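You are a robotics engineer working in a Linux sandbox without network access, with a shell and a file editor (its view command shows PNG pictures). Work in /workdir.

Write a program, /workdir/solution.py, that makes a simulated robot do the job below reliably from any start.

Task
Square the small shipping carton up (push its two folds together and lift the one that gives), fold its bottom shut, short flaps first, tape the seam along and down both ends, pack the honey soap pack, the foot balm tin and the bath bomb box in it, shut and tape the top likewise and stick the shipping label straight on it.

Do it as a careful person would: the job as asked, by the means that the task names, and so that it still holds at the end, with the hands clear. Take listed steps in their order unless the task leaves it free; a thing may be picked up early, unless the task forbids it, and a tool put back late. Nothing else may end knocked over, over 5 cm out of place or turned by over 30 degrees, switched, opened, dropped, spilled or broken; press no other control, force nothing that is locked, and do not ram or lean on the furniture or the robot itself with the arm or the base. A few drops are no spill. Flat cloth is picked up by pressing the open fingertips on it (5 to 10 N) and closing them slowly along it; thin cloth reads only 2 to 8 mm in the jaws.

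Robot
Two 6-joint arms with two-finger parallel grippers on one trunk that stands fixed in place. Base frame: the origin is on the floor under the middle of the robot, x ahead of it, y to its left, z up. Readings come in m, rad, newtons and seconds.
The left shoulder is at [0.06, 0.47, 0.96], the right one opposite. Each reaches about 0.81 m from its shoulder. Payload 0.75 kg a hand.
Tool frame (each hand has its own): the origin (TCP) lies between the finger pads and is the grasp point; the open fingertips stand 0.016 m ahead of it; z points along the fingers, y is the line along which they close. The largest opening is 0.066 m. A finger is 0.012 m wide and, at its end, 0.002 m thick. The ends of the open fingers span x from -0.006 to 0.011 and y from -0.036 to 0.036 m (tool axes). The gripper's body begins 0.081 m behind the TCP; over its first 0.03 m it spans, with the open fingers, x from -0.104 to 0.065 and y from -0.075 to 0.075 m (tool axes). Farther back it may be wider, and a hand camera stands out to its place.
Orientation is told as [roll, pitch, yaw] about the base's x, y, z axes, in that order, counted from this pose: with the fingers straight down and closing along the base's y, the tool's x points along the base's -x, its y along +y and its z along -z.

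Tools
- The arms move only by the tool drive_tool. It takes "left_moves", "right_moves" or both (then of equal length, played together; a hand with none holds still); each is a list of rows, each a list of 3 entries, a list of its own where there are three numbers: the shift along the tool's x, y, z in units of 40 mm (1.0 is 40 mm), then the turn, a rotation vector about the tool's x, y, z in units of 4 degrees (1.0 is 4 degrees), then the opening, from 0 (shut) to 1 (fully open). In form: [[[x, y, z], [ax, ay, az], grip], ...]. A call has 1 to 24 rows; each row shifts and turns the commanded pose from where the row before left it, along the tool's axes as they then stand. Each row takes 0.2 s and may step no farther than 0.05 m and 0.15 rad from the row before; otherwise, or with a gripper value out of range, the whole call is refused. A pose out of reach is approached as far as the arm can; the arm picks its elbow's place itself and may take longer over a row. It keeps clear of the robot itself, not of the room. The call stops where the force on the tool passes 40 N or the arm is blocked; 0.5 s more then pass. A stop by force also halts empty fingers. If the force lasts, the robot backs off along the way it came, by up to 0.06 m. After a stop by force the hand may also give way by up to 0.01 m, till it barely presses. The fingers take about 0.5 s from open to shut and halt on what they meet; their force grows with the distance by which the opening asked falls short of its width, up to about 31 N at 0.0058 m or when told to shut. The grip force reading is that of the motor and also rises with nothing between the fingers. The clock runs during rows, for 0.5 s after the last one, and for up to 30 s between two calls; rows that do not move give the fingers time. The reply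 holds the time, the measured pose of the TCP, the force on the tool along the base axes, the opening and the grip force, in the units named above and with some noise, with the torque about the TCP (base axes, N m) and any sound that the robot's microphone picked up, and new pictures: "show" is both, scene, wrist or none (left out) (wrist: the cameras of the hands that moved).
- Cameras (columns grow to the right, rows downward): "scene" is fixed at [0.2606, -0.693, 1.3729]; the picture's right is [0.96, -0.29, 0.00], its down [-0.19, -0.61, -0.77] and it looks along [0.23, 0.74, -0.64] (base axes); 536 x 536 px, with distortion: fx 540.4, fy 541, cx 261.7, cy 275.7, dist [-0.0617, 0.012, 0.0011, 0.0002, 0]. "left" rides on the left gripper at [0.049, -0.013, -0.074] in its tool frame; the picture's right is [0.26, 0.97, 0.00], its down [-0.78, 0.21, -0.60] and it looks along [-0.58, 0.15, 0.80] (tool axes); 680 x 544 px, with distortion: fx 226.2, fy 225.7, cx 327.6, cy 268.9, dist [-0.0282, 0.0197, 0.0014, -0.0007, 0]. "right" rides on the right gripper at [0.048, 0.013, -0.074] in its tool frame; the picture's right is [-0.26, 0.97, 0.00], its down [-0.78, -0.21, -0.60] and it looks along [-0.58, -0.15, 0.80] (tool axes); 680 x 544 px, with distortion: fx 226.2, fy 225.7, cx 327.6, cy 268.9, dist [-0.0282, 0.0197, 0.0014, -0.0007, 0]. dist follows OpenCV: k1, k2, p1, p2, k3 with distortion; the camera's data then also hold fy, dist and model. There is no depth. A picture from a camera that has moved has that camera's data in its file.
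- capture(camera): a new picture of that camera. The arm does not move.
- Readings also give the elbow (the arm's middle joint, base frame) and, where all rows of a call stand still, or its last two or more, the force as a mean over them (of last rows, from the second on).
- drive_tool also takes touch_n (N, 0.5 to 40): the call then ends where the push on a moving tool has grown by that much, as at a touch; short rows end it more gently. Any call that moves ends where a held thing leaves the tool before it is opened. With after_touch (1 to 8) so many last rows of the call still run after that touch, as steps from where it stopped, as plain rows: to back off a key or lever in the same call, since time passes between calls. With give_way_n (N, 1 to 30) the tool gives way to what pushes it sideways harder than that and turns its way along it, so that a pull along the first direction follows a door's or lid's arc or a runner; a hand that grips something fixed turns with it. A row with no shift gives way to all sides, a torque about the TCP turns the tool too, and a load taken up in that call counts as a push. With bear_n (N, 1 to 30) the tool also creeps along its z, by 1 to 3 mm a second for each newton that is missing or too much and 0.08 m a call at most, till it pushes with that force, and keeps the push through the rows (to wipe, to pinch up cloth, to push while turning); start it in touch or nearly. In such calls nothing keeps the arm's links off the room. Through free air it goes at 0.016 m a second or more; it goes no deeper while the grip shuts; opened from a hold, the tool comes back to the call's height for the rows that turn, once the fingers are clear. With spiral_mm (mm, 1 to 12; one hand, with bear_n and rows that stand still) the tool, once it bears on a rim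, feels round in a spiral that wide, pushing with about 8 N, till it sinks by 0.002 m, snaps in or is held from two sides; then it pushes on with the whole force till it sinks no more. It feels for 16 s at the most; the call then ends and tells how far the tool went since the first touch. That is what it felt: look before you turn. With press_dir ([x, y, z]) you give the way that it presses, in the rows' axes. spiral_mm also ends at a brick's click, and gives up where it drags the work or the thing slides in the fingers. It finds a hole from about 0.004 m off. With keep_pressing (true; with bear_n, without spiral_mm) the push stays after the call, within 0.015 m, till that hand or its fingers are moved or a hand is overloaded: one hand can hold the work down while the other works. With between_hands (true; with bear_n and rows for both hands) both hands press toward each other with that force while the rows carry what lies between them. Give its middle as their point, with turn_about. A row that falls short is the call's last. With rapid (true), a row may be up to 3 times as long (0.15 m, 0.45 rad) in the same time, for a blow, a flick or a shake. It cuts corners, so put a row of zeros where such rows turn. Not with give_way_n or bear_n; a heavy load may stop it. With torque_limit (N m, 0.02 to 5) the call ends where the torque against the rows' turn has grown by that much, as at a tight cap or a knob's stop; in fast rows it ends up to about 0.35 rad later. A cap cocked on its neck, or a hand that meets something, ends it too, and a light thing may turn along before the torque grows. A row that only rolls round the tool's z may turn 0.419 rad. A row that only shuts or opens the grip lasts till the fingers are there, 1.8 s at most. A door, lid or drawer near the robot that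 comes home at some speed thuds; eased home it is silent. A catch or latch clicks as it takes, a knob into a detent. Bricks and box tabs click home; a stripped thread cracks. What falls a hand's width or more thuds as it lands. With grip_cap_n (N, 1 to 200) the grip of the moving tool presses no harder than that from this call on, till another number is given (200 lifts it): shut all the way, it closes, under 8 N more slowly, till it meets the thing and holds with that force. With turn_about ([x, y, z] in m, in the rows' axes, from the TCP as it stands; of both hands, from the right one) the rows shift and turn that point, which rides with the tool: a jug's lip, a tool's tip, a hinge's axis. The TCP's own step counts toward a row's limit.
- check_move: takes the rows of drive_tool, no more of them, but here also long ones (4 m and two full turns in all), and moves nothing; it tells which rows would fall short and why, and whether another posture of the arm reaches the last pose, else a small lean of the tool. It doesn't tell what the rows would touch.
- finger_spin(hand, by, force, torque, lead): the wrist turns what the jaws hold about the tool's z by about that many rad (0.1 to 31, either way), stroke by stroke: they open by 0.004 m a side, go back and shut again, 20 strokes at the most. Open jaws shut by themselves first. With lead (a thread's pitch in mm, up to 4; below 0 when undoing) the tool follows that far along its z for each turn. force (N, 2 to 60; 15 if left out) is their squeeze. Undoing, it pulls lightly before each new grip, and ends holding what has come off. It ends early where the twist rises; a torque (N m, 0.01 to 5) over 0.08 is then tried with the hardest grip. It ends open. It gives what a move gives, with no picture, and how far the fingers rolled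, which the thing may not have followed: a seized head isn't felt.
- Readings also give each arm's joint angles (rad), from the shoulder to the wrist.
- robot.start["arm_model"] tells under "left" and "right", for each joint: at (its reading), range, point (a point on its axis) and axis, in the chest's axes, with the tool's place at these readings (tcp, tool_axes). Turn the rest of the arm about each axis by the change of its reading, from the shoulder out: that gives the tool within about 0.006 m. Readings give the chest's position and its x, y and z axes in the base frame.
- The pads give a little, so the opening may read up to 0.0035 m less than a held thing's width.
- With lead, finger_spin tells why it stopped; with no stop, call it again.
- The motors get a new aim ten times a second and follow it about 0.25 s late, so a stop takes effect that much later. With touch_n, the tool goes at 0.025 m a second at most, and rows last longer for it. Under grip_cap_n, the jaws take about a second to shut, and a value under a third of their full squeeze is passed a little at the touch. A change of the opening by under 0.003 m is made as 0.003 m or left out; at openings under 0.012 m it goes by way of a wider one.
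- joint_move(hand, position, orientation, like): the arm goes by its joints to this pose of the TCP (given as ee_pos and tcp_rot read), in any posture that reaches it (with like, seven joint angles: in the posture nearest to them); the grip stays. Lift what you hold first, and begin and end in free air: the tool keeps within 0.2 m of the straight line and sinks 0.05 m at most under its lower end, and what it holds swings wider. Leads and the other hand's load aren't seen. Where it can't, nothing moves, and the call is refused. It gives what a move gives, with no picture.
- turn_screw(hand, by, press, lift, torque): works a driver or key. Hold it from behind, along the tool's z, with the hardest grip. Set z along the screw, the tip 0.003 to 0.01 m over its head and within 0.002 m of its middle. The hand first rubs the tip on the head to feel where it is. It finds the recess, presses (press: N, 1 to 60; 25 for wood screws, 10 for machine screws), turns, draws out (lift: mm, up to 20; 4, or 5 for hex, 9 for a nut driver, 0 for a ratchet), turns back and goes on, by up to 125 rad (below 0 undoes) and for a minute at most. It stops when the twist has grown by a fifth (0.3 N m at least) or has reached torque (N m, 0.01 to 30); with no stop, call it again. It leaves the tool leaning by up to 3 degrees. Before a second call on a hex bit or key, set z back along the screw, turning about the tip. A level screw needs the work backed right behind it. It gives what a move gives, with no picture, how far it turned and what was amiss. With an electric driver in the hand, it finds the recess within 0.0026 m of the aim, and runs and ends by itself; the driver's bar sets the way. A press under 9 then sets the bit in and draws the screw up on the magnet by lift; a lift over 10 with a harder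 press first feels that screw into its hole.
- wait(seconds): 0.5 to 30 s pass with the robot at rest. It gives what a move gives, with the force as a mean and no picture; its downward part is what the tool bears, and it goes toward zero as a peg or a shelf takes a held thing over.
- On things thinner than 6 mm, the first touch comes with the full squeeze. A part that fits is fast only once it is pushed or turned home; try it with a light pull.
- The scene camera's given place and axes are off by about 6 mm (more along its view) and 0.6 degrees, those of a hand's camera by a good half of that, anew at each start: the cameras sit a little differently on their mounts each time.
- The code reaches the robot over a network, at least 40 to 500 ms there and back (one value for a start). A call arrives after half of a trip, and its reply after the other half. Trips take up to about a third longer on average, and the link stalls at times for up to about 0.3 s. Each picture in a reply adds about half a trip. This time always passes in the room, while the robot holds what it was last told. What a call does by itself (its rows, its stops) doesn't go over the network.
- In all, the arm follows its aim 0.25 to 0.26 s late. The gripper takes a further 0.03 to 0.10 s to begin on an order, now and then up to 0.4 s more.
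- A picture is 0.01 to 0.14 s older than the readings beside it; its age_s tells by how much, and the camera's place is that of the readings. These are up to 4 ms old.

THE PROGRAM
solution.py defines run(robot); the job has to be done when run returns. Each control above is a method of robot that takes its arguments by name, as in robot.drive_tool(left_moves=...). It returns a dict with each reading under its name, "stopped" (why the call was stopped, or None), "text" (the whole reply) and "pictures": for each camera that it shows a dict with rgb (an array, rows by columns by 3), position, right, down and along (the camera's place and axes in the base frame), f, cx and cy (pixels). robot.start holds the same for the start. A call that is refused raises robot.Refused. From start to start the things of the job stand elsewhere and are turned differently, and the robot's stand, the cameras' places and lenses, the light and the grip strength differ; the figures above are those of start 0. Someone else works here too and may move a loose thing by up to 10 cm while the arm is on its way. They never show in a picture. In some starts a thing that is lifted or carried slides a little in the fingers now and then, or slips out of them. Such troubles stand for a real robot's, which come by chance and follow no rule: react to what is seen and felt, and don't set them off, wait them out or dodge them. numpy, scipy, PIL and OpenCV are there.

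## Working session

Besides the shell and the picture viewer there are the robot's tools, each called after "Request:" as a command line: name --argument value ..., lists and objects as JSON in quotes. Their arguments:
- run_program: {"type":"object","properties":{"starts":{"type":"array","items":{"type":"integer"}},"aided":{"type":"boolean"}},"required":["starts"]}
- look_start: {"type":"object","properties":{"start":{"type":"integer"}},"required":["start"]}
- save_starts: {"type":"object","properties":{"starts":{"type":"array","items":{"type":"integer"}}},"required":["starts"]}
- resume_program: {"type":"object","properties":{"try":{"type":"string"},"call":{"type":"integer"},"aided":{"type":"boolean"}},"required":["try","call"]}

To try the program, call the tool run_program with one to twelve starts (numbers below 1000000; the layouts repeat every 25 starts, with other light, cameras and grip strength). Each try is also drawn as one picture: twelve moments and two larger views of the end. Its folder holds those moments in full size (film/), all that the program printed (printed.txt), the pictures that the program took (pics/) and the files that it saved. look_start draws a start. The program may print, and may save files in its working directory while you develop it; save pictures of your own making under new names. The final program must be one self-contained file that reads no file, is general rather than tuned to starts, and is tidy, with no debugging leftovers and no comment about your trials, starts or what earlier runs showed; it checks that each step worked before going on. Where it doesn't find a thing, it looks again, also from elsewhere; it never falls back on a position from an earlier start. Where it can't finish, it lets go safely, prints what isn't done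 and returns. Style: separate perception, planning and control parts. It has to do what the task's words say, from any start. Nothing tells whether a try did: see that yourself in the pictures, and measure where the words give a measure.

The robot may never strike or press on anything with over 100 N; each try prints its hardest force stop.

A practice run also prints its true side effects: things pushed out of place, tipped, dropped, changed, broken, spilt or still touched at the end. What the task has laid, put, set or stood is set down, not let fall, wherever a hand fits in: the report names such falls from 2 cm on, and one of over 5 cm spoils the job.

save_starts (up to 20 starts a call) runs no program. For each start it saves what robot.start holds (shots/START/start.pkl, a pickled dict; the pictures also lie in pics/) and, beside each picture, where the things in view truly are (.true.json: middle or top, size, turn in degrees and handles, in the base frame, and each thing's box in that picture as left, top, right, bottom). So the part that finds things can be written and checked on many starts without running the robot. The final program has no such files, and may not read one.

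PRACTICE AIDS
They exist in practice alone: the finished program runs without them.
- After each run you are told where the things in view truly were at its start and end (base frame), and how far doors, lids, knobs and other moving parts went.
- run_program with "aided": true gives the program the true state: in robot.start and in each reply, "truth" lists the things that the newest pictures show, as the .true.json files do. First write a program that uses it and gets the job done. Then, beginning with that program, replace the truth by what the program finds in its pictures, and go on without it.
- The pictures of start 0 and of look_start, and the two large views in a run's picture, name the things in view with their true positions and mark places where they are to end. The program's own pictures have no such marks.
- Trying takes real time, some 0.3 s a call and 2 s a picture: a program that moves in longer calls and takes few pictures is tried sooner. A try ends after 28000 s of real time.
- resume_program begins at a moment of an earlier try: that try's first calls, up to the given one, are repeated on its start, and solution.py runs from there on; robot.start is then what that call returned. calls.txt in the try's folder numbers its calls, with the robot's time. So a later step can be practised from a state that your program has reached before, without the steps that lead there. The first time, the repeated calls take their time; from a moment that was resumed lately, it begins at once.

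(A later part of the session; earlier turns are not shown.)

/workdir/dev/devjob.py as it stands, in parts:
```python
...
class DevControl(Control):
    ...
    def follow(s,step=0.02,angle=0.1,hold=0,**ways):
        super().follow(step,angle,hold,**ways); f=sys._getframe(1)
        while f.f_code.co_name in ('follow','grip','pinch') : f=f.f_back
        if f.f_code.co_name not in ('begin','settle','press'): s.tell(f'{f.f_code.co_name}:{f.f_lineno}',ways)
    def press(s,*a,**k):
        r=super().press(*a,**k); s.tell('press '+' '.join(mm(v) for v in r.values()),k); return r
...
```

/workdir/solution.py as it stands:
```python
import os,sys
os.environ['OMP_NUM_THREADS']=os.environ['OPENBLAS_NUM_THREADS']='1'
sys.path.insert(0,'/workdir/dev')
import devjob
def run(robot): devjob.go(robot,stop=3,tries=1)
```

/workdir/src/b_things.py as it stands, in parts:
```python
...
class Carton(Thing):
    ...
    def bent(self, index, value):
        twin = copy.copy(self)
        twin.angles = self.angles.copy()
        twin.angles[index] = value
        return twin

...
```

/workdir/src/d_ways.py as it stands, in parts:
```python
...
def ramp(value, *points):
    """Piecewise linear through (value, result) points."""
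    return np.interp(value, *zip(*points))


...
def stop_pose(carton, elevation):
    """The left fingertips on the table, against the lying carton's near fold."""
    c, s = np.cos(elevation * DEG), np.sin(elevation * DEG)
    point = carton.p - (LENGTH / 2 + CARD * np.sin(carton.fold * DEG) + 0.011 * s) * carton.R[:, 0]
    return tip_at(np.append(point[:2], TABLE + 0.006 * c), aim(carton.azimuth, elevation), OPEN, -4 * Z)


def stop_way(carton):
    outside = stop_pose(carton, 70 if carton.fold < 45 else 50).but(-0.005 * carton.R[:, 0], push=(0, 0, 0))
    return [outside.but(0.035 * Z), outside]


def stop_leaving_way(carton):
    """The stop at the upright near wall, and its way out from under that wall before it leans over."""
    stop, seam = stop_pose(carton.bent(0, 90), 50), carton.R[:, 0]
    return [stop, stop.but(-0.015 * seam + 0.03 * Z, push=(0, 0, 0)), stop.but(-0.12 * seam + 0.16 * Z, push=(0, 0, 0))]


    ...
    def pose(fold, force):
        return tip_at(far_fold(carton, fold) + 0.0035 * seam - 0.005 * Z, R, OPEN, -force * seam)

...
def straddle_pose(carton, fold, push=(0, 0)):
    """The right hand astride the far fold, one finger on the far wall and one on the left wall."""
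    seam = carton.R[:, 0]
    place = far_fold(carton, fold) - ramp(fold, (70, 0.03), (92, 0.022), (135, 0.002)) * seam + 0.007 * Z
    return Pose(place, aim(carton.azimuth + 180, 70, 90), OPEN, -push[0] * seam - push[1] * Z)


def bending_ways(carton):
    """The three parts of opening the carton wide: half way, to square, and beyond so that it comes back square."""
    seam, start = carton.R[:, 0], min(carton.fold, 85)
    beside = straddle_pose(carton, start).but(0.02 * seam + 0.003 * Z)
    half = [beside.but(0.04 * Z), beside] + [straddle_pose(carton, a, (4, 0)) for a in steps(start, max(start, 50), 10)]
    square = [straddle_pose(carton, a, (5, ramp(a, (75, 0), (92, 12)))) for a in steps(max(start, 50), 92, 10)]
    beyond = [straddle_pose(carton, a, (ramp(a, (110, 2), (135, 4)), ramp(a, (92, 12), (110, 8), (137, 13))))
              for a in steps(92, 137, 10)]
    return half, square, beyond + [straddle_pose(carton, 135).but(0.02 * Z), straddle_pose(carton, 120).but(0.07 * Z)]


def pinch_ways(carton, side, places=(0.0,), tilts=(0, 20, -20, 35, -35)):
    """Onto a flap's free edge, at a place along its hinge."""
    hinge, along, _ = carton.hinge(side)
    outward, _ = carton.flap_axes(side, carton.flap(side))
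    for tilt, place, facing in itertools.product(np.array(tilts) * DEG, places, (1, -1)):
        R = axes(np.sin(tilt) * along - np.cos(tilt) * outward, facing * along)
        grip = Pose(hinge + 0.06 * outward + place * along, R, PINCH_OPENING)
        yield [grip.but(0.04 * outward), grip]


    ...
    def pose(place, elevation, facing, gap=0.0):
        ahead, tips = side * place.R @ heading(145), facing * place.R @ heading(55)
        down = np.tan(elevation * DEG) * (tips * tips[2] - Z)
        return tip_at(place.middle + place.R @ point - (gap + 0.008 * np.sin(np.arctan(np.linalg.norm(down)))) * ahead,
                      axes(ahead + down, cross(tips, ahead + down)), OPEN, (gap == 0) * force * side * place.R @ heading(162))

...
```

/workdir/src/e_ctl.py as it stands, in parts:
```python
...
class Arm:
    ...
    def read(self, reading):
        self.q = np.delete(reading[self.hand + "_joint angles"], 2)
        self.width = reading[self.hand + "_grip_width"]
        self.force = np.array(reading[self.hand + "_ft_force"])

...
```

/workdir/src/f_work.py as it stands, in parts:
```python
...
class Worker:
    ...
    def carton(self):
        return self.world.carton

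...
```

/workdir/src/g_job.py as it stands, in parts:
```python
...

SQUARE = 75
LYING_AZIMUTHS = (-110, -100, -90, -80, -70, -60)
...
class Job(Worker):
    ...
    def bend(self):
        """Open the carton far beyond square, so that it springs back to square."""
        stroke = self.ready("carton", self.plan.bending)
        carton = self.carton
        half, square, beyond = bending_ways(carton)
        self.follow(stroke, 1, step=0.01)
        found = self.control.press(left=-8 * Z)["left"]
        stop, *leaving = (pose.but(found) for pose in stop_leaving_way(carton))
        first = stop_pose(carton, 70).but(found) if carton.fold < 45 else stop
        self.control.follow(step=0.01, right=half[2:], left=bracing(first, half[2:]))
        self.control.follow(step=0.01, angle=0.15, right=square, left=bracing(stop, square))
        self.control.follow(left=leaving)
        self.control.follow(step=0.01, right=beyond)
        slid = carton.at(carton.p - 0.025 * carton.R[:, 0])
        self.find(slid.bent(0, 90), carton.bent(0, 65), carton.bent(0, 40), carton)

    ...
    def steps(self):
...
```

```bash
cd /workdir && cat runs/019*/log.txt | cut -c1-200 | head -40; echo; cat runs/017*/solution.py; cut -c1-200 runs/017*/log.txt; echo; cut -c1-200 runs/018*/log.txt | head -40; ls runs/061_start0/pics | tail -12
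```

```text
restored /workdir/runs/017_start2/data.pkl arc80
[on] t=44 R[ 0.45  -0.224  0.9  ] e[  5. -10.   2.] F[-4. -6.  6.] w66
      C[0.449, -0.139, 0.745] y-90.0 t2 Bb=0 Bt=0 bw=88 Ft=1 Lb=0 Lt=0 lw=92 Rb=-0 Rt=-0 rw=92
[press] t=47 R[ 0.452 -0.223  0.9  ] e[ 7. -9.  2.] F[-5. -5. 13.] w66
      C[0.45, -0.139, 0.744] y-90.0 t2 Bb=0 Bt=0 bw=88 Ft=1 Lb=0 Lt=0 lw=92 Rb=-0 Rt=-0 rw=92
time: 47.4
left_ee_pos: [0.4513, -0.0138, 0.7569]
left_tcp_rot: [-0.007, -0.748, -1.548]
left_ft_force: [1.2, 2.1, -1.1]
left_mean force: [1.86, 1.38, -1.0]
left_moment: [-0.36, 0.09, -0.05]
left_grip_width: 0.0659
left_grasp_force: 0.1
left_joint angles: [0.73, 0.967, 0.0, 1.239, 1.007, 0.635, -1.573]
left_elbow: [0.27, 0.283, 1.081]
right_ee_pos: [0.4519, -0.2228, 0.8996]
right_tcp_rot: [0.34, -0.01, -0.021]
right_ft_force: [-4.8, -5.4, 12.7]
right_mean force: [-4.72, -5.59, 11.81]
right_still
[Lback] t=50 L[0.443 0.009 0.757] e[-3. -2. -7.] F[ 3. -1. -2.] w66
      C[0.452, -0.139, 0.742] y-89.0 t0 Bb=0 Bt=0 bw=85 Fb=0 Lb=0 Lt=0 lw=95 Rb=-0 Rt=-0 rw=95
[Lback] t=52 L[0.445 0.13  0.882] e[-1. -1. -2.] F[ 3. -1. -1.] w66
      C[0.452, -0.139, 0.742] y-89.0 t0 Bb=0 Bt=0 bw=85 Ft=1 Lb=0 Lt=0 lw=95 Rb=-0 Rt=-0 rw=95
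[arc110] t=55 R[ 0.45  -0.169  0.882] e[ 5. -6. -7.] F[-1. -1.  3.] w66
      C[0.452, -0.138, 0.742] y-89.0 t0 Bb=0 Bt=0 bw=64 Ft=1 Lb=0 Lt=0 lw=116 Rb=-0 Rt=-0 rw=116
[arc130] t=57 R[ 0.456 -0.126  0.856] e[11. -9. -7.] F[-4. -5. 14.] w66
      C[0.458, -0.127, 0.742] y-89.0 t0 Bb=0 Bt=0 bw=45 Fb=0 Ft=1 Lb=0 lw=135 Rb=-0 Rt=-0 rw=135
time: 57.4
left_ee_pos: [0.4438, 0.1309, 0.8825]
left_tcp_rot: [-0.002, -0.756, -1.571]
left_ft_force: [2.4, -1.6, -1.0]
left_moment: [-0.03, -0.01, -0.02]
left_grip_width: 0.0659
left_grasp_force: 0.0
left_joint angles: [0.483, 0.469, 0.0, 1.716, 0.976, 0.824, -1.733]
left_elbow: [0.2269, 0.382, 1.201]
right_ee_pos: [0.456, -0.1264, 0.8561]
right_tcp_rot: [0.346, -0.014, -0.021]
right_ft_force: [-4.5, -5.3, 14.2]

import os,sys,time
sys.path.insert(0,'/workdir/dev')
from lib1 import *
def run(robot):
    b=Bot1(robot)
    X=0.445; A=-0.035; C=-0.405; Z=0.74
    RL=aim(-90,70); RR=aim(90,50)
    def right(K,el):
        R=aim(90,el,90); d=R[:,1]*(-np.sign(R[1,1]))
        return np.array(K)-0.016*R[:,2]-0.033*d,R
    b.jm('left',np.array([X+0.005,A+0.004,Z+0.07])-0.016*RL[:,2],RL)
    b.jm('right',np.array([X,C-0.015,Z+0.07])-0.016*RR[:,2],RR)
    b.by('down',left=[0,0,-0.035],right=[0,0,-0.04],hold=1)
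    b.by('tL',left=[0,0,-0.05],step=0.005,kw=dict(touch_n=4))
    b.by('tR',right=[0,0,-0.05],step=0.005,kw=dict(touch_n=4))
    b.by('in',right=[0,0.052,0.001],step=0.01,hold=1)
    p0=b.cmd['right'][0]
    def arc(t): return (p0+[0,0.15*(1-np.cos(np.radians(t)))-np.interp(t,[15,45],[0,0.015]),0.145*np.sin(np.radians(t))],RR)
    for a,c in ((0,10),(10,20),(20,60)):
        b.path([{'right':arc(t)} for t in np.arange(a+2.5,c+1,2.5)],tag='arc%d'%c,hold=1)
    b.cap('scene')
    b.path([{'right':arc(t)} for t in np.arange(55,20,-5)],tag='back')
    b.by('off',right=[0,-0.06,0.0],hold=1)
    b.cap('scene')
    T=truth(b.last); Cp=np.array(T['C back wall']['pivot']); print(Cp)
    b.by('up',right=[0,0,0.05])
    b.to('turn',right=right(Cp+[0,-0.015,0.04],70))
    b.to('down',right=right(Cp+[0,-0.015,-0.016],70))
    B=T['C']['centre'][1]-0.11; th0=T['C left wall']['now']
    def K(th):
        dy=np.interp(th,[0,45,90],[0.012,0.012,0.004]); dz=np.interp(th,[0,60,100,170],[0.016,0.022,0.022,0.0])
        t=np.radians(th)
        return [X,B-0.15*np.cos(t)+dy,Z+0.006+0.15*np.sin(t)-dz]
    for a,c in ((th0,50),(50,80)):
        if a==50:
            p,R=b.cmd['left']; tip=p+0.016*R[:,2]; R=aim(-90,47)
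            b.to('tilt',left=(tip-0.016*R[:,2]+[0,0,0.006],R))
        b.path([{'right':right(K(t),70)} for t in np.arange(a+2.5,c+1,2.5)],tag='arc%d'%c,hold=1)
        b.cap('scene')
    b.by('Lback',left=[0,0.03,0.02],step=0.01)
    b.by('Lback',left=[0,0.12,0.12],step=0.03)
    b.cap('scene')
    for a,c in ((80,110),(110,130)):
        b.path([{'right':right(K(t),np.interp(t,[90,170],[70,88]))} for t in np.arange(a+2.5,c+1,2.5)],tag='arc%d'%c,hold=1)
        b.cap('scene')
J left t=2.2 None err mm [ -6.2   3.7 -13.6] deg [ 1.8  1.3 -0.1] [0.836, 1.016, 0.0, 0.778, 0.251, 1.136, -0.813]
J right t=5.4 None err mm [-2.1  0.7 -2.9] deg [-0.2  0.4  0.3] [-0.223, 0.492, 0.0, 1.918, 0.782, 1.08, -2.302]
[down] t=7 L[ 0.446 -0.025  0.783] e[-4.  1. -7.] F[0. 0. 0.] w66 R[ 0.441 -0.429  0.779] e[-4.  1. -4.] F[-1.  1.  2.] w66
      C[0.445, -0.145, 0.742] y-90.0 t0 Bb=0 Bt=0 bw=178 Fb=0 Ft=0 Lb=0 Lt=0 lw=2
STOP stopped in row 7 (left hand): the force on the tool changed by as much as was asked; the c
[tL] t=9 L[ 0.446 -0.024  0.757] e[0. 0. 0.] F[-1.  0.  3.] w66
STOP stopped in row 8 (right hand): the force on the tool changed by as much as was asked; the 
[tR] t=11 R[ 0.44  -0.428  0.754] e[0. 0. 0.] F[-1. -0.  4.] w66
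[in] t=14 R[ 0.448 -0.405  0.754] e[  7. -29.  -1.] F[ -1. -12.   5.] w66
      C[0.452, -0.133, 0.742] y-92.0 t0 Bb=0 Bt=0 bw=178 Fb=0 Ft=0 Lb=0 Lt=0 lw=2
[arc10] t=15 R[ 0.448 -0.403  0.774] e[  7. -29.  -6.] F[  1. -12.  -2.] w66
      C[0.453, -0.132, 0.742] y-92.0 t0 Bb=0 Bt=0 bw=171 Fb=0 Ft=0 Lb=0 Lt=0 lw=9
[arc20] t=17 R[ 0.448 -0.397  0.798] e[  8. -27.  -6.] F[  2. -11.   1.] w66
      C[0.453, -0.133, 0.742] y-92.0 t0 Bb=0 Bt=0 bw=161 Fb=0 Ft=0 Lb=0 Lt=0 lw=19
[arc60] t=21 R[ 0.445 -0.332  0.879] e[  5. -16.  -2.] F[-0. -7.  6.] w66
      C[0.452, -0.134, 0.742] y-92.0 t0 Bb=0 Bt=0 bw=120 Fb=0 Ft=0 Lb=0 Lt=0 lw=60
   cap C[0.452, -0.134, 0.742] y-92.0 t0 Bt=0 bw=120 Fb=0 Ft=0 Lb=0 Lt=0 lw=60 Rb=-0 Rt=-0 rw=60
[back] t=24 R[ 0.448 -0.387  0.82 ] e[  8. -20.   4.] F[ -0. -11.   7.] w66
      C[0.453, -0.133, 0.742] y-92.0 t0 Bt=0 bw=152 Fb=0 Ft=0 Lb=0 Lt=0 lw=28 Rb=-0 Rt=-0 rw=28
[off] t=26 R[ 0.44  -0.427  0.818] e[-1.  0.  1.] F[-2.  1.  1.] w66
      C[0.448, -0.141, 0.742] y-90.0 t0 bw=160 Fb=0 Ft=0 Lb=0 Lt=0 lw=20 Rb=-0 Rt=-0 rw=20
   cap C[0.448, -0.141, 0.742] y-90.0 t0 Bb=0 Bt=0 bw=160 Fb=0 Ft=0 Lb=0 Lt=0 lw=20
[ 0.45  -0.392  0.795]
[up] t=27 R[ 0.437 -0.426  0.859] e[-3.  1. -7.] F[-0.  1. -2.] w66
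[turn] t=31 R[ 0.448 -0.384  0.861] e[-2. -3. -0.] F[-2. -0. -0.] w66
      C[0.448, -0.142, 0.742] y-90.0 t0 Bb=0 Bt=0 bw=160 Fb=0 Ft=0 Lb=0 Lt=0 lw=20
[down] t=33 R[ 0.453 -0.385  0.809] e[ 3. -3.  4.] F[-0. -1.  1.] w66
[arc50] t=36 R[ 0.445 -0.322  0.857] e[  0. -12.  -9.] F[-1. -4.  0.] w66
      C[0.449, -0.14, 0.742] y-91.0 t0 Bb=0 Bt=0 bw=133 Fb=0 Ft=0 Lb=0 Lt=0 lw=47
   cap C[0.449, -0.14, 0.742] y-91.0 t0 Bb=0 Bt=0 bw=133 Fb=0 Ft=0 Lb=0 Lt=0 lw=47 Rb=-0 Rt=-0
[tilt] t=38 L[ 0.451 -0.015  0.757] e[ 5.  3. -3.] F[2. 1. 2.] w66
      C[0.448, -0.138, 0.744] y-91.0 t1 Bb=0 Bt=0 bw=133 Fb=0 Ft=1 Lb=0 Lt=0 lw=47 Rb=-0 Rt=-0
[arc80] t=42 R[ 0.45  -0.258  0.896] e[  5. -12.  -2.] F[-3. -4.  1.] w66
      C[0.449, -0.139, 0.745] y-90.0 t1 Bb=0 Bt=0 bw=103 Fb=0 Ft=1 Lb=0 Lt=0 lw=77 Rb=-0 Rt=-0
[Lback] t=44 L[0.446 0.014 0.768] e[ -1.   3. -11.] F[ 3. -1. -4.] w66
      C[0.447, -0.109, 0.755] y-89.0 t1 Bb=0 Bt=0 bw=114 Fb=0 Ft=1 Lb=0 Lt=0 lw=66 Rb=-0 Rt=-0
[Lback] t=46 L[0.446 0.131 0.897] e[-0. -1. -3.] F[ 3. -1. -1.] w66
      C[0.443, -0.059, 0.742] y-87.0 t0 Bb=0 Bt=0 bw=155 Ft=1 Lb=0 Lt=0 lw=25 Rb=-0 Rt=-0
   cap C[0.443, -0.059, 0.742] y-87.0 t0 Bb=0 Bt=0 bw=155 Fb=1 Ft=1 Lb=0 Lt=0 lw=25
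[arc110] t=49 R[ 0.448 -0.173  0.888] e[ 3. -5. -4.] F[-2. -1.  0.] w66
[arc130] t=52 R[ 0.449 -0.127  0.866] e[ 4. -6. -4.] F[-2. -2.  1.] w66

restored /workdir/runs/017_start2/data.pkl arc80
[on] t=44 R[ 0.45 -0.23  0.9 ] e[ 5. -9.  1.] F[-2. -4.  5.] w66
      C[0.45, -0.139, 0.745] y-90.0 t1 Bb=0 Bt=0 bw=90 Fb=0 Ft=1 Lb=0 Lt=0 lw=90
STOP stopped in row 4 (right hand): the force on the tool changed by as much as was asked; the 
[press] t=45 R[ 0.451 -0.226  0.899] e[0. 0. 0.] F[-1. -1.  4.] w66
      C[0.45, -0.139, 0.745] y-90.0 t1 Bb=0 Bt=0 bw=88 Fb=0 Ft=1 Lb=0 Lt=0 lw=92
[more] t=47 R[ 0.452 -0.224  0.9  ] e[ 2. -6.  3.] F[-2. -4.  2.] w66
      C[0.45, -0.139, 0.745] y-90.0 t2 Bb=0 Bt=0 bw=88 Fb=0 Ft=1 Lb=0 Lt=0 lw=92
   cap C[0.45, -0.139, 0.745] y-90.0 t2 Bb=0 Bt=0 bw=88 Fb=0 Ft=1 Lb=0 Lt=0 lw=92 Rb=-0 Rt=-0
[Lback] t=49 L[0.449 0.015 0.768] e[  3.   4. -12.] F[ 2. -1. -1.] w66
      C[0.45, -0.107, 0.744] y-89.0 t1 Bb=0 Bt=0 bw=103 Fb=0 Ft=1 Lb=0 Lt=0 lw=77 Rb=-0 Rt=-0
[Lback] t=51 L[0.45  0.135 0.892] e[ 4.  3. -8.] F[ 3. -1. -1.] w66
      C[0.451, -0.053, 0.742] y-90.0 t0 Bb=0 Bt=0 bw=140 Ft=1 Lb=0 Lt=0 lw=40 Rb=-0 Rt=-0
   cap C[0.451, -0.053, 0.742] y-90.0 t0 Bb=0 Bt=0 bw=140 Fb=0 Ft=1 Lb=0 Lt=0 lw=40 Rb=-0
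[arc110] t=54 R[ 0.45  -0.166  0.89 ] e[-0. -2.  1.] F[-2. -1.  0.] w66
   cap C[0.451, -0.053, 0.742] y-90.0 t0 Bb=0 Bt=0 bw=140 Ft=1 Lb=0 Lt=0 lw=40 Rb=-0 Rt=-0
[arc130] t=56 R[ 0.452 -0.119  0.867] e[ 1. -2.  1.] F[-2. -2. -0.] w66
      C[0.451, -0.053, 0.742] y-90.0 t0 Bb=0 Bt=0 bw=140 Fb=0 Ft=1 Lb=0 Lt=0 lw=40 Rb=-0 Rt=-0
   cap C[0.451, -0.053, 0.742] y-90.0 t0 Bb=0 Bt=0 bw=140 Fb=0 Ft=1 Lb=0 Lt=0 lw=40 Rt=-0 rw=40
[down145] t=59 R[ 0.453 -0.118  0.841] e[ 3. -2.  1.] F[-2. -2.  1.] w66
      C[0.452, -0.049, 0.742] y-90.0 t0 Bb=0 Bt=0 bw=150 Fb=0 Ft=1 Lb=0 Lt=0 lw=30 Rt=-0 rw=30
   cap C[0.452, -0.049, 0.742] y-90.0 t0 Bb=0 Bt=0 bw=150 Fb=0 Ft=1 Lb=0 Lt=0 lw=30 Rt=-0
[down160] t=62 R[ 0.455 -0.118  0.809] e[ 4. -3.  1.] F[-2. -2.  1.] w66
      C[0.452, -0.046, 0.742] y-89.0 t0 Bb=0 Bt=0 bw=163 Fb=0 Ft=1 Lb=0 Lt=0 lw=17 Rt=-0
   cap C[0.452, -0.046, 0.742] y-89.0 t0 Bb=0 Bt=0 bw=163 Fb=0 Ft=1 Lb=0 Lt=0 lw=17
[down170] t=64 R[ 0.454 -0.116  0.787] e[ 3. -2.  3.] F[-2. -3.  0.] w66
      C[0.452, -0.045, 0.742] y-89.0 t0 Bb=0 Bt=0 bw=171 Fb=0 Ft=1 Lb=0 Lt=0 lw=9
[up] t=69 R[ 0.45  -0.117  0.87 ] e[ -0.  -2. -13.] F[ 0. -0. -1.] w66
      C[0.451, -0.046, 0.742] y-89.0 t0 Bb=0 Bt=0 bw=168 Fb=0 Ft=1 Lb=0 Lt=0 lw=12
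[up] t=74 R[ 0.448 -0.142  0.952] e[ -2.   2. -12.] F[ 0. -1. -1.] w66
172_scene.json
172_scene.png
173_left.json
173_left.png
174_right.json
174_right.png
194_scene.json
194_scene.png
195_left.json
195_left.png
196_right.json
196_right.png
```

```bash
cd /workdir && python3 - <<'E'
import re
p='src/d_ways.py'; s=open(p).read()
s=s.replace('''    outside = stop_pose(carton, 70 if carton.fold < 45 else 50).but(-0.005 * carton.R[:, 0], push=(0, 0, 0))
''','''    outside = stop_pose(carton, 70 if carton.fold < 45 else 45).but(-0.005 * carton.R[:, 0], push=(0, 0, 0))
''')
s=s.replace("stop_pose(carton.bent(0, 90), 50)","stop_pose(carton.bent(0, 90), 45)")
a=s.index("    square = [straddle_pose"); b=s.index("def pinch_ways")
s=s[:a]+'''    square = [straddle_pose(carton, a, (5, ramp(a, (80, 0), (92, 10)))) for a in steps(max(start, 50), 92, 10)]
    beyond = [straddle_pose(carton, a, (ramp(a, (92, 5), (105, 1), (135, 4)), ramp(a, (100, 20), (115, 8), (137, 13))))
              for a in steps(92, 137, 8)]
    back = [straddle_pose(carton, a).but(0.004 * Z) for a in (135, 120, 105)]
    return half, square, beyond + back + [back[-1].but(0.05 * Z)]


'''+s[b:]
open(p,'w').write(s)
p='src/g_job.py'; s=open(p).read()
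s=s.replace('''        self.control.follow(left=leaving)
        self.control.follow(step=0.01, right=beyond)
''','''        found = self.control.press(0.008, right=beyond[0].push)["right"]
        self.control.follow(left=leaving)
        self.control.follow(step=0.008, right=[pose.but(found) for pose in beyond])
''').replace("SQUARE = 75","SQUARE = 68")
open(p,'w').write(s)
E
cat /tmp/d1.py; cat /tmp/d2.py; cat dev/top.py dev/worlds.py dev/mock.py
```

```text
import sys; sys.path.insert(0,'/workdir/dev')
from dry import *
from why import why
n=int(sys.argv[1]); m=Mock(n); j=Dry(m); m.control=j.control; j.layout=n; j.log=[]
try:
    for words,step in j.steps(): step()
except Failed as e: print(words,e,j.log)
pickle.dump((j.world,j.arrangement,j.packed),open('/tmp/w.pkl','wb'))
import sys; sys.path.insert(0,'/workdir/dev')
from why import *
w,arr,packed=pickle.load(open('/tmp/w.pkl','rb')); P=Planner(w); print(arr,packed,{k:v.middle for k,v in w.things.items()})
c=w.carton
for g in GOODS:
    if g.name in packed: continue
    good=w.things[g.name]; obs=np.concatenate([t.bulk() for k,t in w.things.items() if k not in (g.name,'label')])
    for goal,grip in slots(c,good,arr):
        print(g.name,'put',P.putting('left',grip,PACKING_LIFT).room,P.putting('left',grip,PACKING_LIFT,obs).room)
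        for twin in twins(good)[:4]:
            pl=carry(twin,goal,PACKING_LIFT); way=transfer_way(grip.carried(goal,twin),pl); why(P,'left',way,tag='   ')
            print('      obs',[round(clearance(np.concatenate([p.p+HAND_BODY@p.R.T,finger_blocks(p)]),obs)*1e3) for p in way])
    break
sheet([top(w)],1,600)
"""top view drawings"""
import sys; sys.path.insert(0,'/workdir/dev')
from worlds import *
K=420
def px(p): return np.stack([(0.55-p[...,1])*K,(0.95-p[...,0])*K],-1)
def draw(im,blocks,col,fill=False):
    for b in blocks:
        h=cv2.convexHull(px(b).astype(np.int32))
        cv2.fillConvexPoly(im,h,col) if fill else cv2.polylines(im,[h],True,col,1)
def top(w,title='',extra=()):
    im=np.full((int(0.85*K),int(1.3*K),3),255,np.uint8)
    yy,xx=np.meshgrid(0.55-np.arange(im.shape[1])/K,0.95-np.arange(im.shape[0])/K)
    im[(np.stack([xx,yy],-1)@w.edges[:,:2].T+w.edges[:,2]).max(-1)<0]=(215,235,215)
    draw(im,TRUNK,(90,90,90),True)
    for h in HANDS: cv2.circle(im,tuple(px(SHOULDER[h]).astype(int).tolist()),int(0.6*K),(170,170,170),1)
    draw(im,w.leaflet.blocks(),(230,200,200),True); draw(im,w.feeder.blocks(),(60,60,60),True)
    for n,t in w.things.items():
        if n=='carton': draw(im,t.blocks(),(150,100,40))
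        else: draw(im,t.bulk(),{'h':(230,200,0),'b':(160,60,200),'f':(0,160,80),'l':(250,250,250),'t':(40,80,220)}[n[0]],True)
    for b,c in extra: draw(im,b,c)
    cv2.putText(im,title,(5,20),0,0.7,(0,0,0),2)
    return im
if __name__=='__main__':
    sheet([top(world(s),str(s)) for s in range(25)],5,380)
"""approximate true worlds of the 25 layouts, for planning tests"""
import sys,os; sys.path.insert(0,'/workdir/dev')
from tr import *
from c_see import *
from layouts import layout
GUNS={0:(.593,-.473,-11),1:(.478,-.603,5),2:(.479,-.553,5),5:(.452,-.631,-1),9:(.563,-.517,-4),11:(.496,-.566,20),18:(.493,-.626,-2),22:(.411,-.633,22)}
def measure(s):
    st=pickle.load(open(f'/workdir/shots/{s}/start.pkl','rb')); T=layout(s)
    v=Rig().place(View('scene',st['pictures']['scene']))
    cells=np.stack(np.meshgrid(np.arange(0.1,1.0,0.01),np.arange(-1.0,0.8,0.01),[TABLE]),-1)[:,:,0]
    t=cv2.morphologyEx(seen_on_table([v],cells,'table')[0].astype(np.uint8),cv2.MORPH_OPEN,disc(1))>0
    P=cells[t]; edge=np.percentile(P[np.abs(P[:,1]+0.1)<0.35][:,0],0.5); left=np.percentile(P[:,1],99.7)
    if 'leaflet' in T: c=T['leaflet']['centre']; leaf=(c[0]-0.024,c[1],T['leaflet']['yaw']+90)
    else:
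        W=cells[largest_patch(seen_on_table([v],cells,'white')[0]&(cells[...,0]<edge+0.6)&(cells[...,0]>edge+0.25)&(np.abs(cells[...,1]+0.25)<0.45))]
        foot=W[W[:,0]<W[:,0].min()+0.08]
        l=refine([LEAFLET.at([foot[:,0].mean()+0.03,foot[:,1].mean(),TABLE])],[ON_TABLE/(2,2,1,1,1,4)],[v],(24,14,8,5))[0]; leaf=(l.p[0],l.p[1],azimuth_of(l.R[:,0]))
    g=T.get('blue tape gun'); gun=(g['centre'][0],g['centre'][1],g['yaw']) if g else GUNS.get(s,(edge+0.25,-0.57,0))
    i=T['C inside']; d=heading(i['yaw']); c=np.array(i['top'])+0.0445*cross(Z,d)
    return dict(edge=edge,left=left,leaf=leaf,gun=gun,carton=(c[0],c[1],i['yaw']),label=(*T['shipping label']['centre'][:2],T['shipping label']['yaw']+90),goods={k.name:(*T[k.name]['centre'][:2],T[k.name]['yaw']) for k in GOODS})
F='/workdir/dev/worlds.pkl'
if not os.path.exists(F): pickle.dump([measure(s) for s in range(25)],open(F,'wb'))
DATA=pickle.load(open(F,'rb'))
def world(s):
    m=DATA[s%25]; w=World()
    w.edges=np.array([[-1,0,m['edge']],[0,1,-m['left']],[0,-1,-0.85],[1,0,-m['edge']-0.6]])
    def at(t,v): return t.at([v[0],v[1],0],about_z(v[2]*DEG)).resting()
    w.leaflet=at(LEAFLET,m['leaf']); c=Carton().lying(np.zeros(3),m['carton'][2]); w.things['carton']=c.at([*m['carton'][:2],c.p[2]])
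    for k in GOODS: w.things[k.name]=at(k,m['goods'][k.name])
    g=at(GUN,m['gun']); w.things[GUN.name]=g.at(g.p-g.R@[-.1415,.0505,0]); w.take_label(at(LABEL,m['label']).resting(LABEL_LEVEL))
    return w
if __name__=='__main__':
    for s,m in enumerate(DATA): print(s,'edge %.2f left %.2f'%(m['edge'],m['left']),'leaf',np.round(m['leaf'],2),'label',np.round(m['label'],2),'gun',np.round(m['gun'],2))
"""kinematic stand-in for the robot: no physics, start pictures only"""
import sys,pickle; sys.path.insert(0,'/workdir/dev')
from tr import *
from e_ctl import *
class Mock:
    class Refused(Exception): pass
    def __init__(s,start):
        s.start=pickle.load(open(f'/workdir/shots/{start%25}/start.pkl','rb')); s.t=0; s.calls=0; s.pics=0
        s.q={h:np.delete(s.start[h+'_joint angles'],2) for h in HANDS}; s.w={h:OPEN for h in HANDS}; s.L={h:Linkage(h) for h in HANDS}
        s.cmd={h:s.L[h].forward(s.q[h]) for h in HANDS}; s.control=None
    def reply(s):
        r={'stopped':None,'text':'','time':s.t}; s.calls+=1
        for h in HANDS:
            q=s.control.arm[h].aim if s.control else s.q[h]
            r[h+'_joint angles']=np.insert(q,2,0).tolist(); r[h+'_grip_width']=s.w[h]; r[h+'_ft_force']=[0,0,0]; r[h+'_grasp_force']=0
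        return r
    def drive_tool(s,**k):
        n={len(k[h+'_moves']) for h in HANDS if h+'_moves' in k}; assert len(n)==1 and 1<=min(n)<=24,n
        for h in HANDS:
            for sh,tw,g in k.get(h+'_moves',[]):
                assert np.linalg.norm(sh)*0.04<=0.05 and np.linalg.norm(tw)*4*DEG<=0.15 and 0<=g<=1
                c=s.cmd[h]; s.cmd[h]=c=Pose(c.p+c.R@np.array(sh)*0.04,c.R@turn(np.array(tw)*4*DEG)); s.w[h]=g*OPEN
                q=s.L[h].nearest(c,s.q[h])
                if q is None: print('   mock: command out of reach',h,c.p)
                else: s.q[h]=q
        s.t+=0.2*min(n)+0.8; return s.reply()
    def joint_move(s,hand,position,orientation,like):
        s.q[hand]=np.delete(like,2); s.cmd[hand]=s.L[hand].forward(s.q[hand]); s.t+=2.5; return s.reply()
    def wait(s,seconds): s.t+=seconds; return s.reply()
    def capture(s,camera): s.pics+=1; return {'pictures':s.start['pictures']}
```

```bash
cd /workdir && export OMP_NUM_THREADS=1 OPENBLAS_NUM_THREADS=1 && python3 dev/top.py && (nohup python3 dev/dry.py > /tmp/dry.txt 2>&1 &) ; sleep 1
```

```text
(no output)
```

View /tmp/a.png

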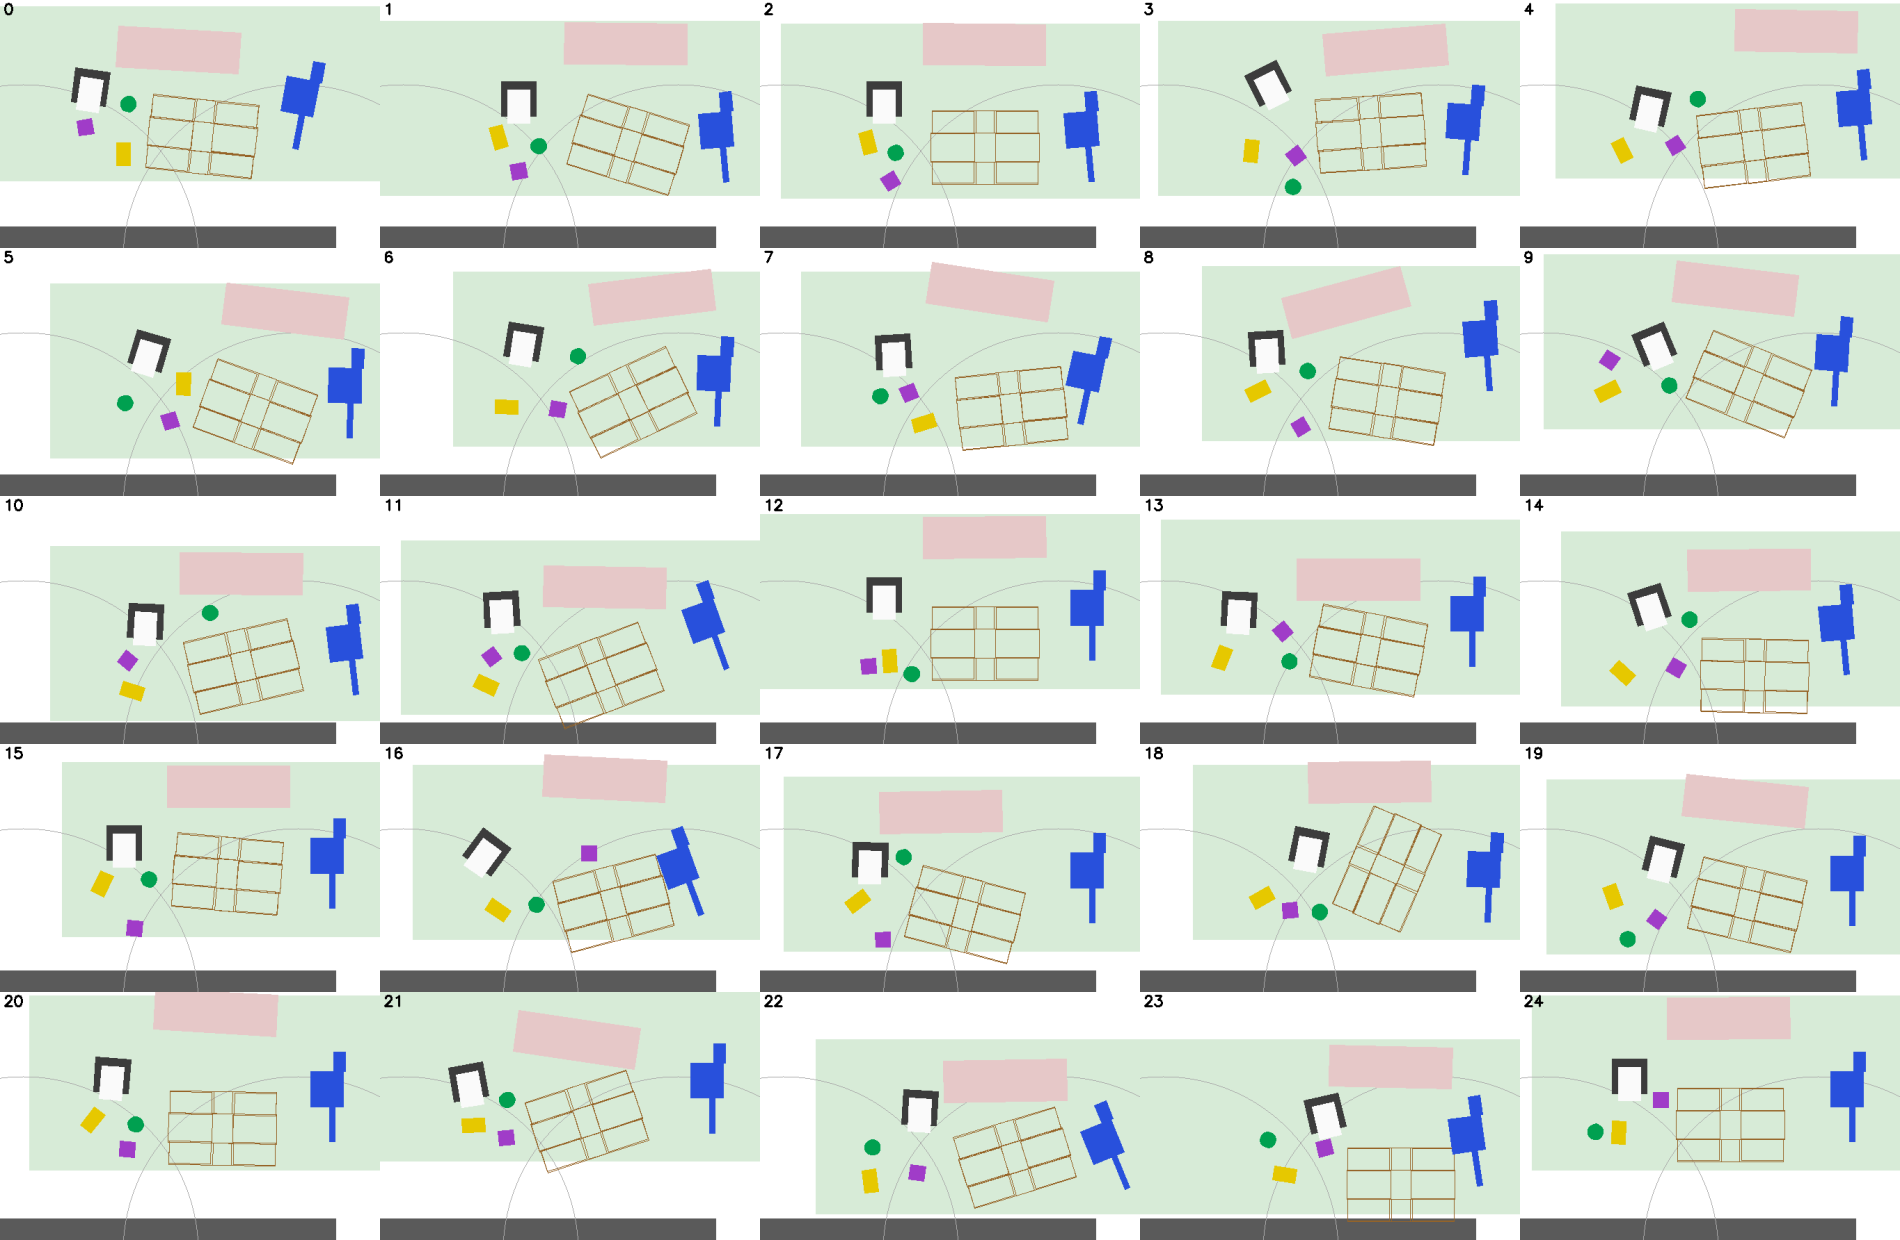

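```bash
cd /workdir && sed -i 's/stop=3,tries=1/stop=5,tries=1/' solution.py && cat solution.py
```

```text
import os,sys
os.environ['OMP_NUM_THREADS']=os.environ['OPENBLAS_NUM_THREADS']='1'
sys.path.insert(0,'/workdir/dev')
import devjob
def run(robot): devjob.go(robot,stop=5,tries=1)
```

Request:
run_program --starts '[2,20]' --aided true

```text
start 2: the program ran to its end; ended at 152 s after 104 calls; force stops 1, the hardest at 40 N; side effects: none; picture: runs/062_start2/film.png
truly, at the start (base frame, m): small shipping carton middle [0.445, -0.145, 0.742], turned -90.0 degrees; honey soap pack middle [0.461, 0.181, 0.754], turned 15.0 degrees; small shipping carton inside top [0.4, -0.145, 0.818], turned -90.0 degrees; foot balm tin middle [0.426, 0.086, 0.756], turned -16.0 degrees; bath bomb box middle [0.329, 0.103, 0.761], turned 121.0 degrees; shipping label middle [0.585, 0.125, 0.815], turned -90.0 degrees; small shipping carton left bottom flap middle [0.36, -0.11, 0.748], turned to 0.0 degrees (shut 90.0, open 0.0); small shipping carton front bottom flap middle [0.356, -0.145, 0.742], turned to 0.0 degrees (shut 90.0, open 0.0); small shipping carton back bottom flap middle [0.356, -0.295, 0.751], turned to 0.0 degrees (shut 90.0, open 0.0); small shipping carton left wall middle [0.445, -0.11, 0.748], turned to 2.0 degrees (shut 90.0, open 0.0); small shipping carton back wall middle [0.445, -0.295, 0.751], turned to 178.0 degrees (shut 90.0, open 0.0); label feeder middle [0.611, 0.125, 0.777], turned -90.0 degrees; small shipping carton left top flap middle [0.53, -0.11, 0.748], turned to 0.0 degrees (shut 90.0, open 0.0); small shipping carton front top flap middle [0.534, -0.145, 0.742], turned to 0.0 degrees (shut 90.0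, open 0.0); small shipping carton back top flap middle [0.534, -0.295, 0.751], turned to 0.0 degrees (shut 90.0, open 0.0)
truly, at the end (base frame, m): small shipping carton middle [0.361, -0.119, 0.742], turned -89.0 degrees; honey soap pack middle [0.461, 0.181, 0.754], turned 15.0 degrees; small shipping carton inside top [0.316, -0.119, 0.819], turned -89.0 degrees; foot balm tin middle [0.426, 0.086, 0.756], turned -16.0 degrees; bath bomb box middle [0.329, 0.103, 0.761], turned 121.0 degrees; shipping label middle [0.585, 0.125, 0.815], turned -90.0 degrees; small shipping carton left wall middle [0.36, -0.083, 0.748], turned to 2.0 degrees (shut 90.0, open 0.0); small shipping carton right wall middle [0.364, -0.304, 0.744], turned to 2.0 degrees (shut 90.0, open 0.0); small shipping carton left bottom flap middle [0.275, -0.085, 0.748], turned to 0.0 degrees (shut 90.0, open 0.0); small shipping carton left top flap middle [0.445, -0.082, 0.748], turned to 0.0 degrees (shut 90.0, open 0.0); small shipping carton right top flap middle [0.449, -0.302, 0.744], turned to -0.0 degrees (shut 90.0, open 0.0); small shipping carton right bottom flap middle [0.279, -0.305, 0.744], turned to -0.0 degrees (shut 90.0, open 0.0); small shipping carton back wall middle [0.364, -0.268, 0.751], turned to 178.0 degrees (shut 90.0, open 0.0); small shipping carton front bottom flap middle [0.272, -0.12, 0.742], turned to 0.1 degrees (shut 90.0, open 0.0); small shipping carton front top flap middle [0.449, -0.117, 0.742], turned to 0.1 degrees (shut 90.0, open 0.0); small shipping carton back top flap middle [0.452, -0.267, 0.751], turned to 0.0 degrees (shut 90.0, open 0.0)
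truly, parts that move: small shipping carton left bottom flap turns from 90 (shut) to 0 (open) degrees: 0 at the start, 0 to 0 on the way, 0 at the end; small shipping carton front bottom flap turns from 90 (shut) to 0 (open) degrees: 0 at the start, 0 to 0.1 on the way, 0.1 at the end; small shipping carton back bottom flap turns from 90 (shut) to 0 (open) degrees: 0 at the start, 0 to 0 on the way, 0 at the end; small shipping carton left wall turns from 90 (shut) to 0 (open) degrees: 2 at the start, 2 to 2 on the way, 2 at the end; small shipping carton back wall turns from 90 (shut) to 0 (open) degrees: 178 at the start, 178 to 178 on the way, 178 at the end; small shipping carton left top flap turns from 90 (shut) to 0 (open) degrees: 0 at the start, 0 to 0 on the way, 0 at the end; small shipping carton front top flap turns from 90 (shut) to 0 (open) degrees: 0 at the start, 0 to 0.1 on the way, 0.1 at the end; small shipping carton back top flap turns from 90 (shut) to 0 (open) degrees: 0 at the start, 0 to 0 on the way, 0 at the end
gave up at square the carton up

start 20: the program ran to its end; ended at 227 s after 157 calls; force stops 1, the hardest at 40 N; side effects: none; picture: runs/062_start20/film.png
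truly, at the start (base frame, m): small shipping carton middle [0.484, -0.137, 0.742], turned -91.0 degrees; honey soap pack middle [0.511, 0.233, 0.754], turned -38.0 degrees; small shipping carton inside top [0.439, -0.136, 0.818], turned -91.0 degrees; foot balm tin middle [0.496, 0.086, 0.756], turned 97.0 degrees; bath bomb box middle [0.411, 0.114, 0.761], turned -94.0 degrees; shipping label middle [0.638, 0.168, 0.815], turned -94.0 degrees; small shipping carton left bottom flap middle [0.4, -0.101, 0.748], turned to 0.0 degrees (shut 90.0, open 0.0); small shipping carton front bottom flap middle [0.395, -0.136, 0.742], turned to 0.0 degrees (shut 90.0, open 0.0); small shipping carton left wall middle [0.485, -0.102, 0.748], turned to 2.0 degrees (shut 90.0, open 0.0); small shipping carton back bottom flap middle [0.392, -0.285, 0.751], turned to 0.0 degrees (shut 90.0, open 0.0); small shipping carton back wall middle [0.481, -0.287, 0.751], turned to 178.0 degrees (shut 90.0, open 0.0); small shipping carton left top flap middle [0.569, -0.104, 0.748], turned to 0.0 degrees (shut 90.0, open 0.0); small shipping carton front top flap middle [0.573, -0.139, 0.742], turned to 0.0 degrees (shut 90.0, open 0.0); small shipping carton back top flap middle [0.57, -0.289, 0.751], turned to 0.0 degrees (shut 90.0, open 0.0); short divider middle [0.525, 0.92, 0.762], turned -90.0 degrees; bamboo wall panel middle [0.525, 1.0, 0.773], turned -90.0 degrees
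truly, at the end (base frame, m): small shipping carton middle [0.429, -0.044, 0.742], turned -88.0 degrees; honey soap pack middle [0.511, 0.233, 0.754], turned -38.0 degrees; small shipping carton inside top [0.384, -0.045, 0.819], turned -88.0 degrees; foot balm tin middle [0.388, 0.4, 0.756], turned 86.0 degrees; bath bomb box middle [0.381, 0.302, 0.761], turned -117.0 degrees; shipping label middle [0.638, 0.168, 0.815], turned -94.0 degrees; small shipping carton left wall middle [0.428, -0.009, 0.749], turned to 2.0 degrees (shut 90.0, open 0.0); small shipping carton right wall middle [0.434, -0.229, 0.744], turned to 2.0 degrees (shut 90.0, open 0.0); small shipping carton left bottom flap middle [0.343, -0.011, 0.749], turned to 0.0 degrees (shut 90.0, open 0.0); small shipping carton left top flap middle [0.513, -0.006, 0.749], turned to 0.0 degrees (shut 90.0, open 0.0); small shipping carton right top flap middle [0.519, -0.226, 0.744], turned to -0.0 degrees (shut 90.0, open 0.0); small shipping carton back wall middle [0.433, -0.194, 0.751], turned to 178.0 degrees (shut 90.0, open 0.0); small shipping carton right bottom flap middle [0.349, -0.231, 0.744], turned to -0.0 degrees (shut 90.0, open 0.0); small shipping carton front bottom flap middle [0.34, -0.046, 0.742], turned to 0.1 degrees (shut 90.0, open 0.0); small shipping carton front top flap middle [0.518, -0.041, 0.742], turned to 0.0 degrees (shut 90.0, open 0.0); small shipping carton back top flap middle [0.522, -0.191, 0.751], turned to 0.0 degrees (shut 90.0, open 0.0)
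truly, parts that move: small shipping carton left bottom flap turns from 90 (shut) to 0 (open) degrees: 0 at the start, 0 to 0 on the way, 0 at the end; small shipping carton front bottom flap turns from 90 (shut) to 0 (open) degrees: 0 at the start, 0 to 0.1 on the way, 0.1 at the end; small shipping carton left wall turns from 90 (shut) to 0 (open) degrees: 2 at the start, 2 to 2 on the way, 2 at the end; small shipping carton back bottom flap turns from 90 (shut) to 0 (open) degrees: 0 at the start, 0 to 0 on the way, 0 at the end; small shipping carton back wall turns from 90 (shut) to 0 (open) degrees: 178 at the start, 178 to 178 on the way, 178 at the end; small shipping carton left top flap turns from 90 (shut) to 0 (open) degrees: 0 at the start, 0 to 0 on the way, 0 at the end; small shipping carton front top flap turns from 90 (shut) to 0 (open) degrees: 0 at the start, 0 to 0 on the way, 0 at the end; small shipping carton back top flap turns from 90 (shut) to 0 (open) degrees: 0 at the start, 0 to 0 on the way, 0 at the end
gave up at square the carton up
```

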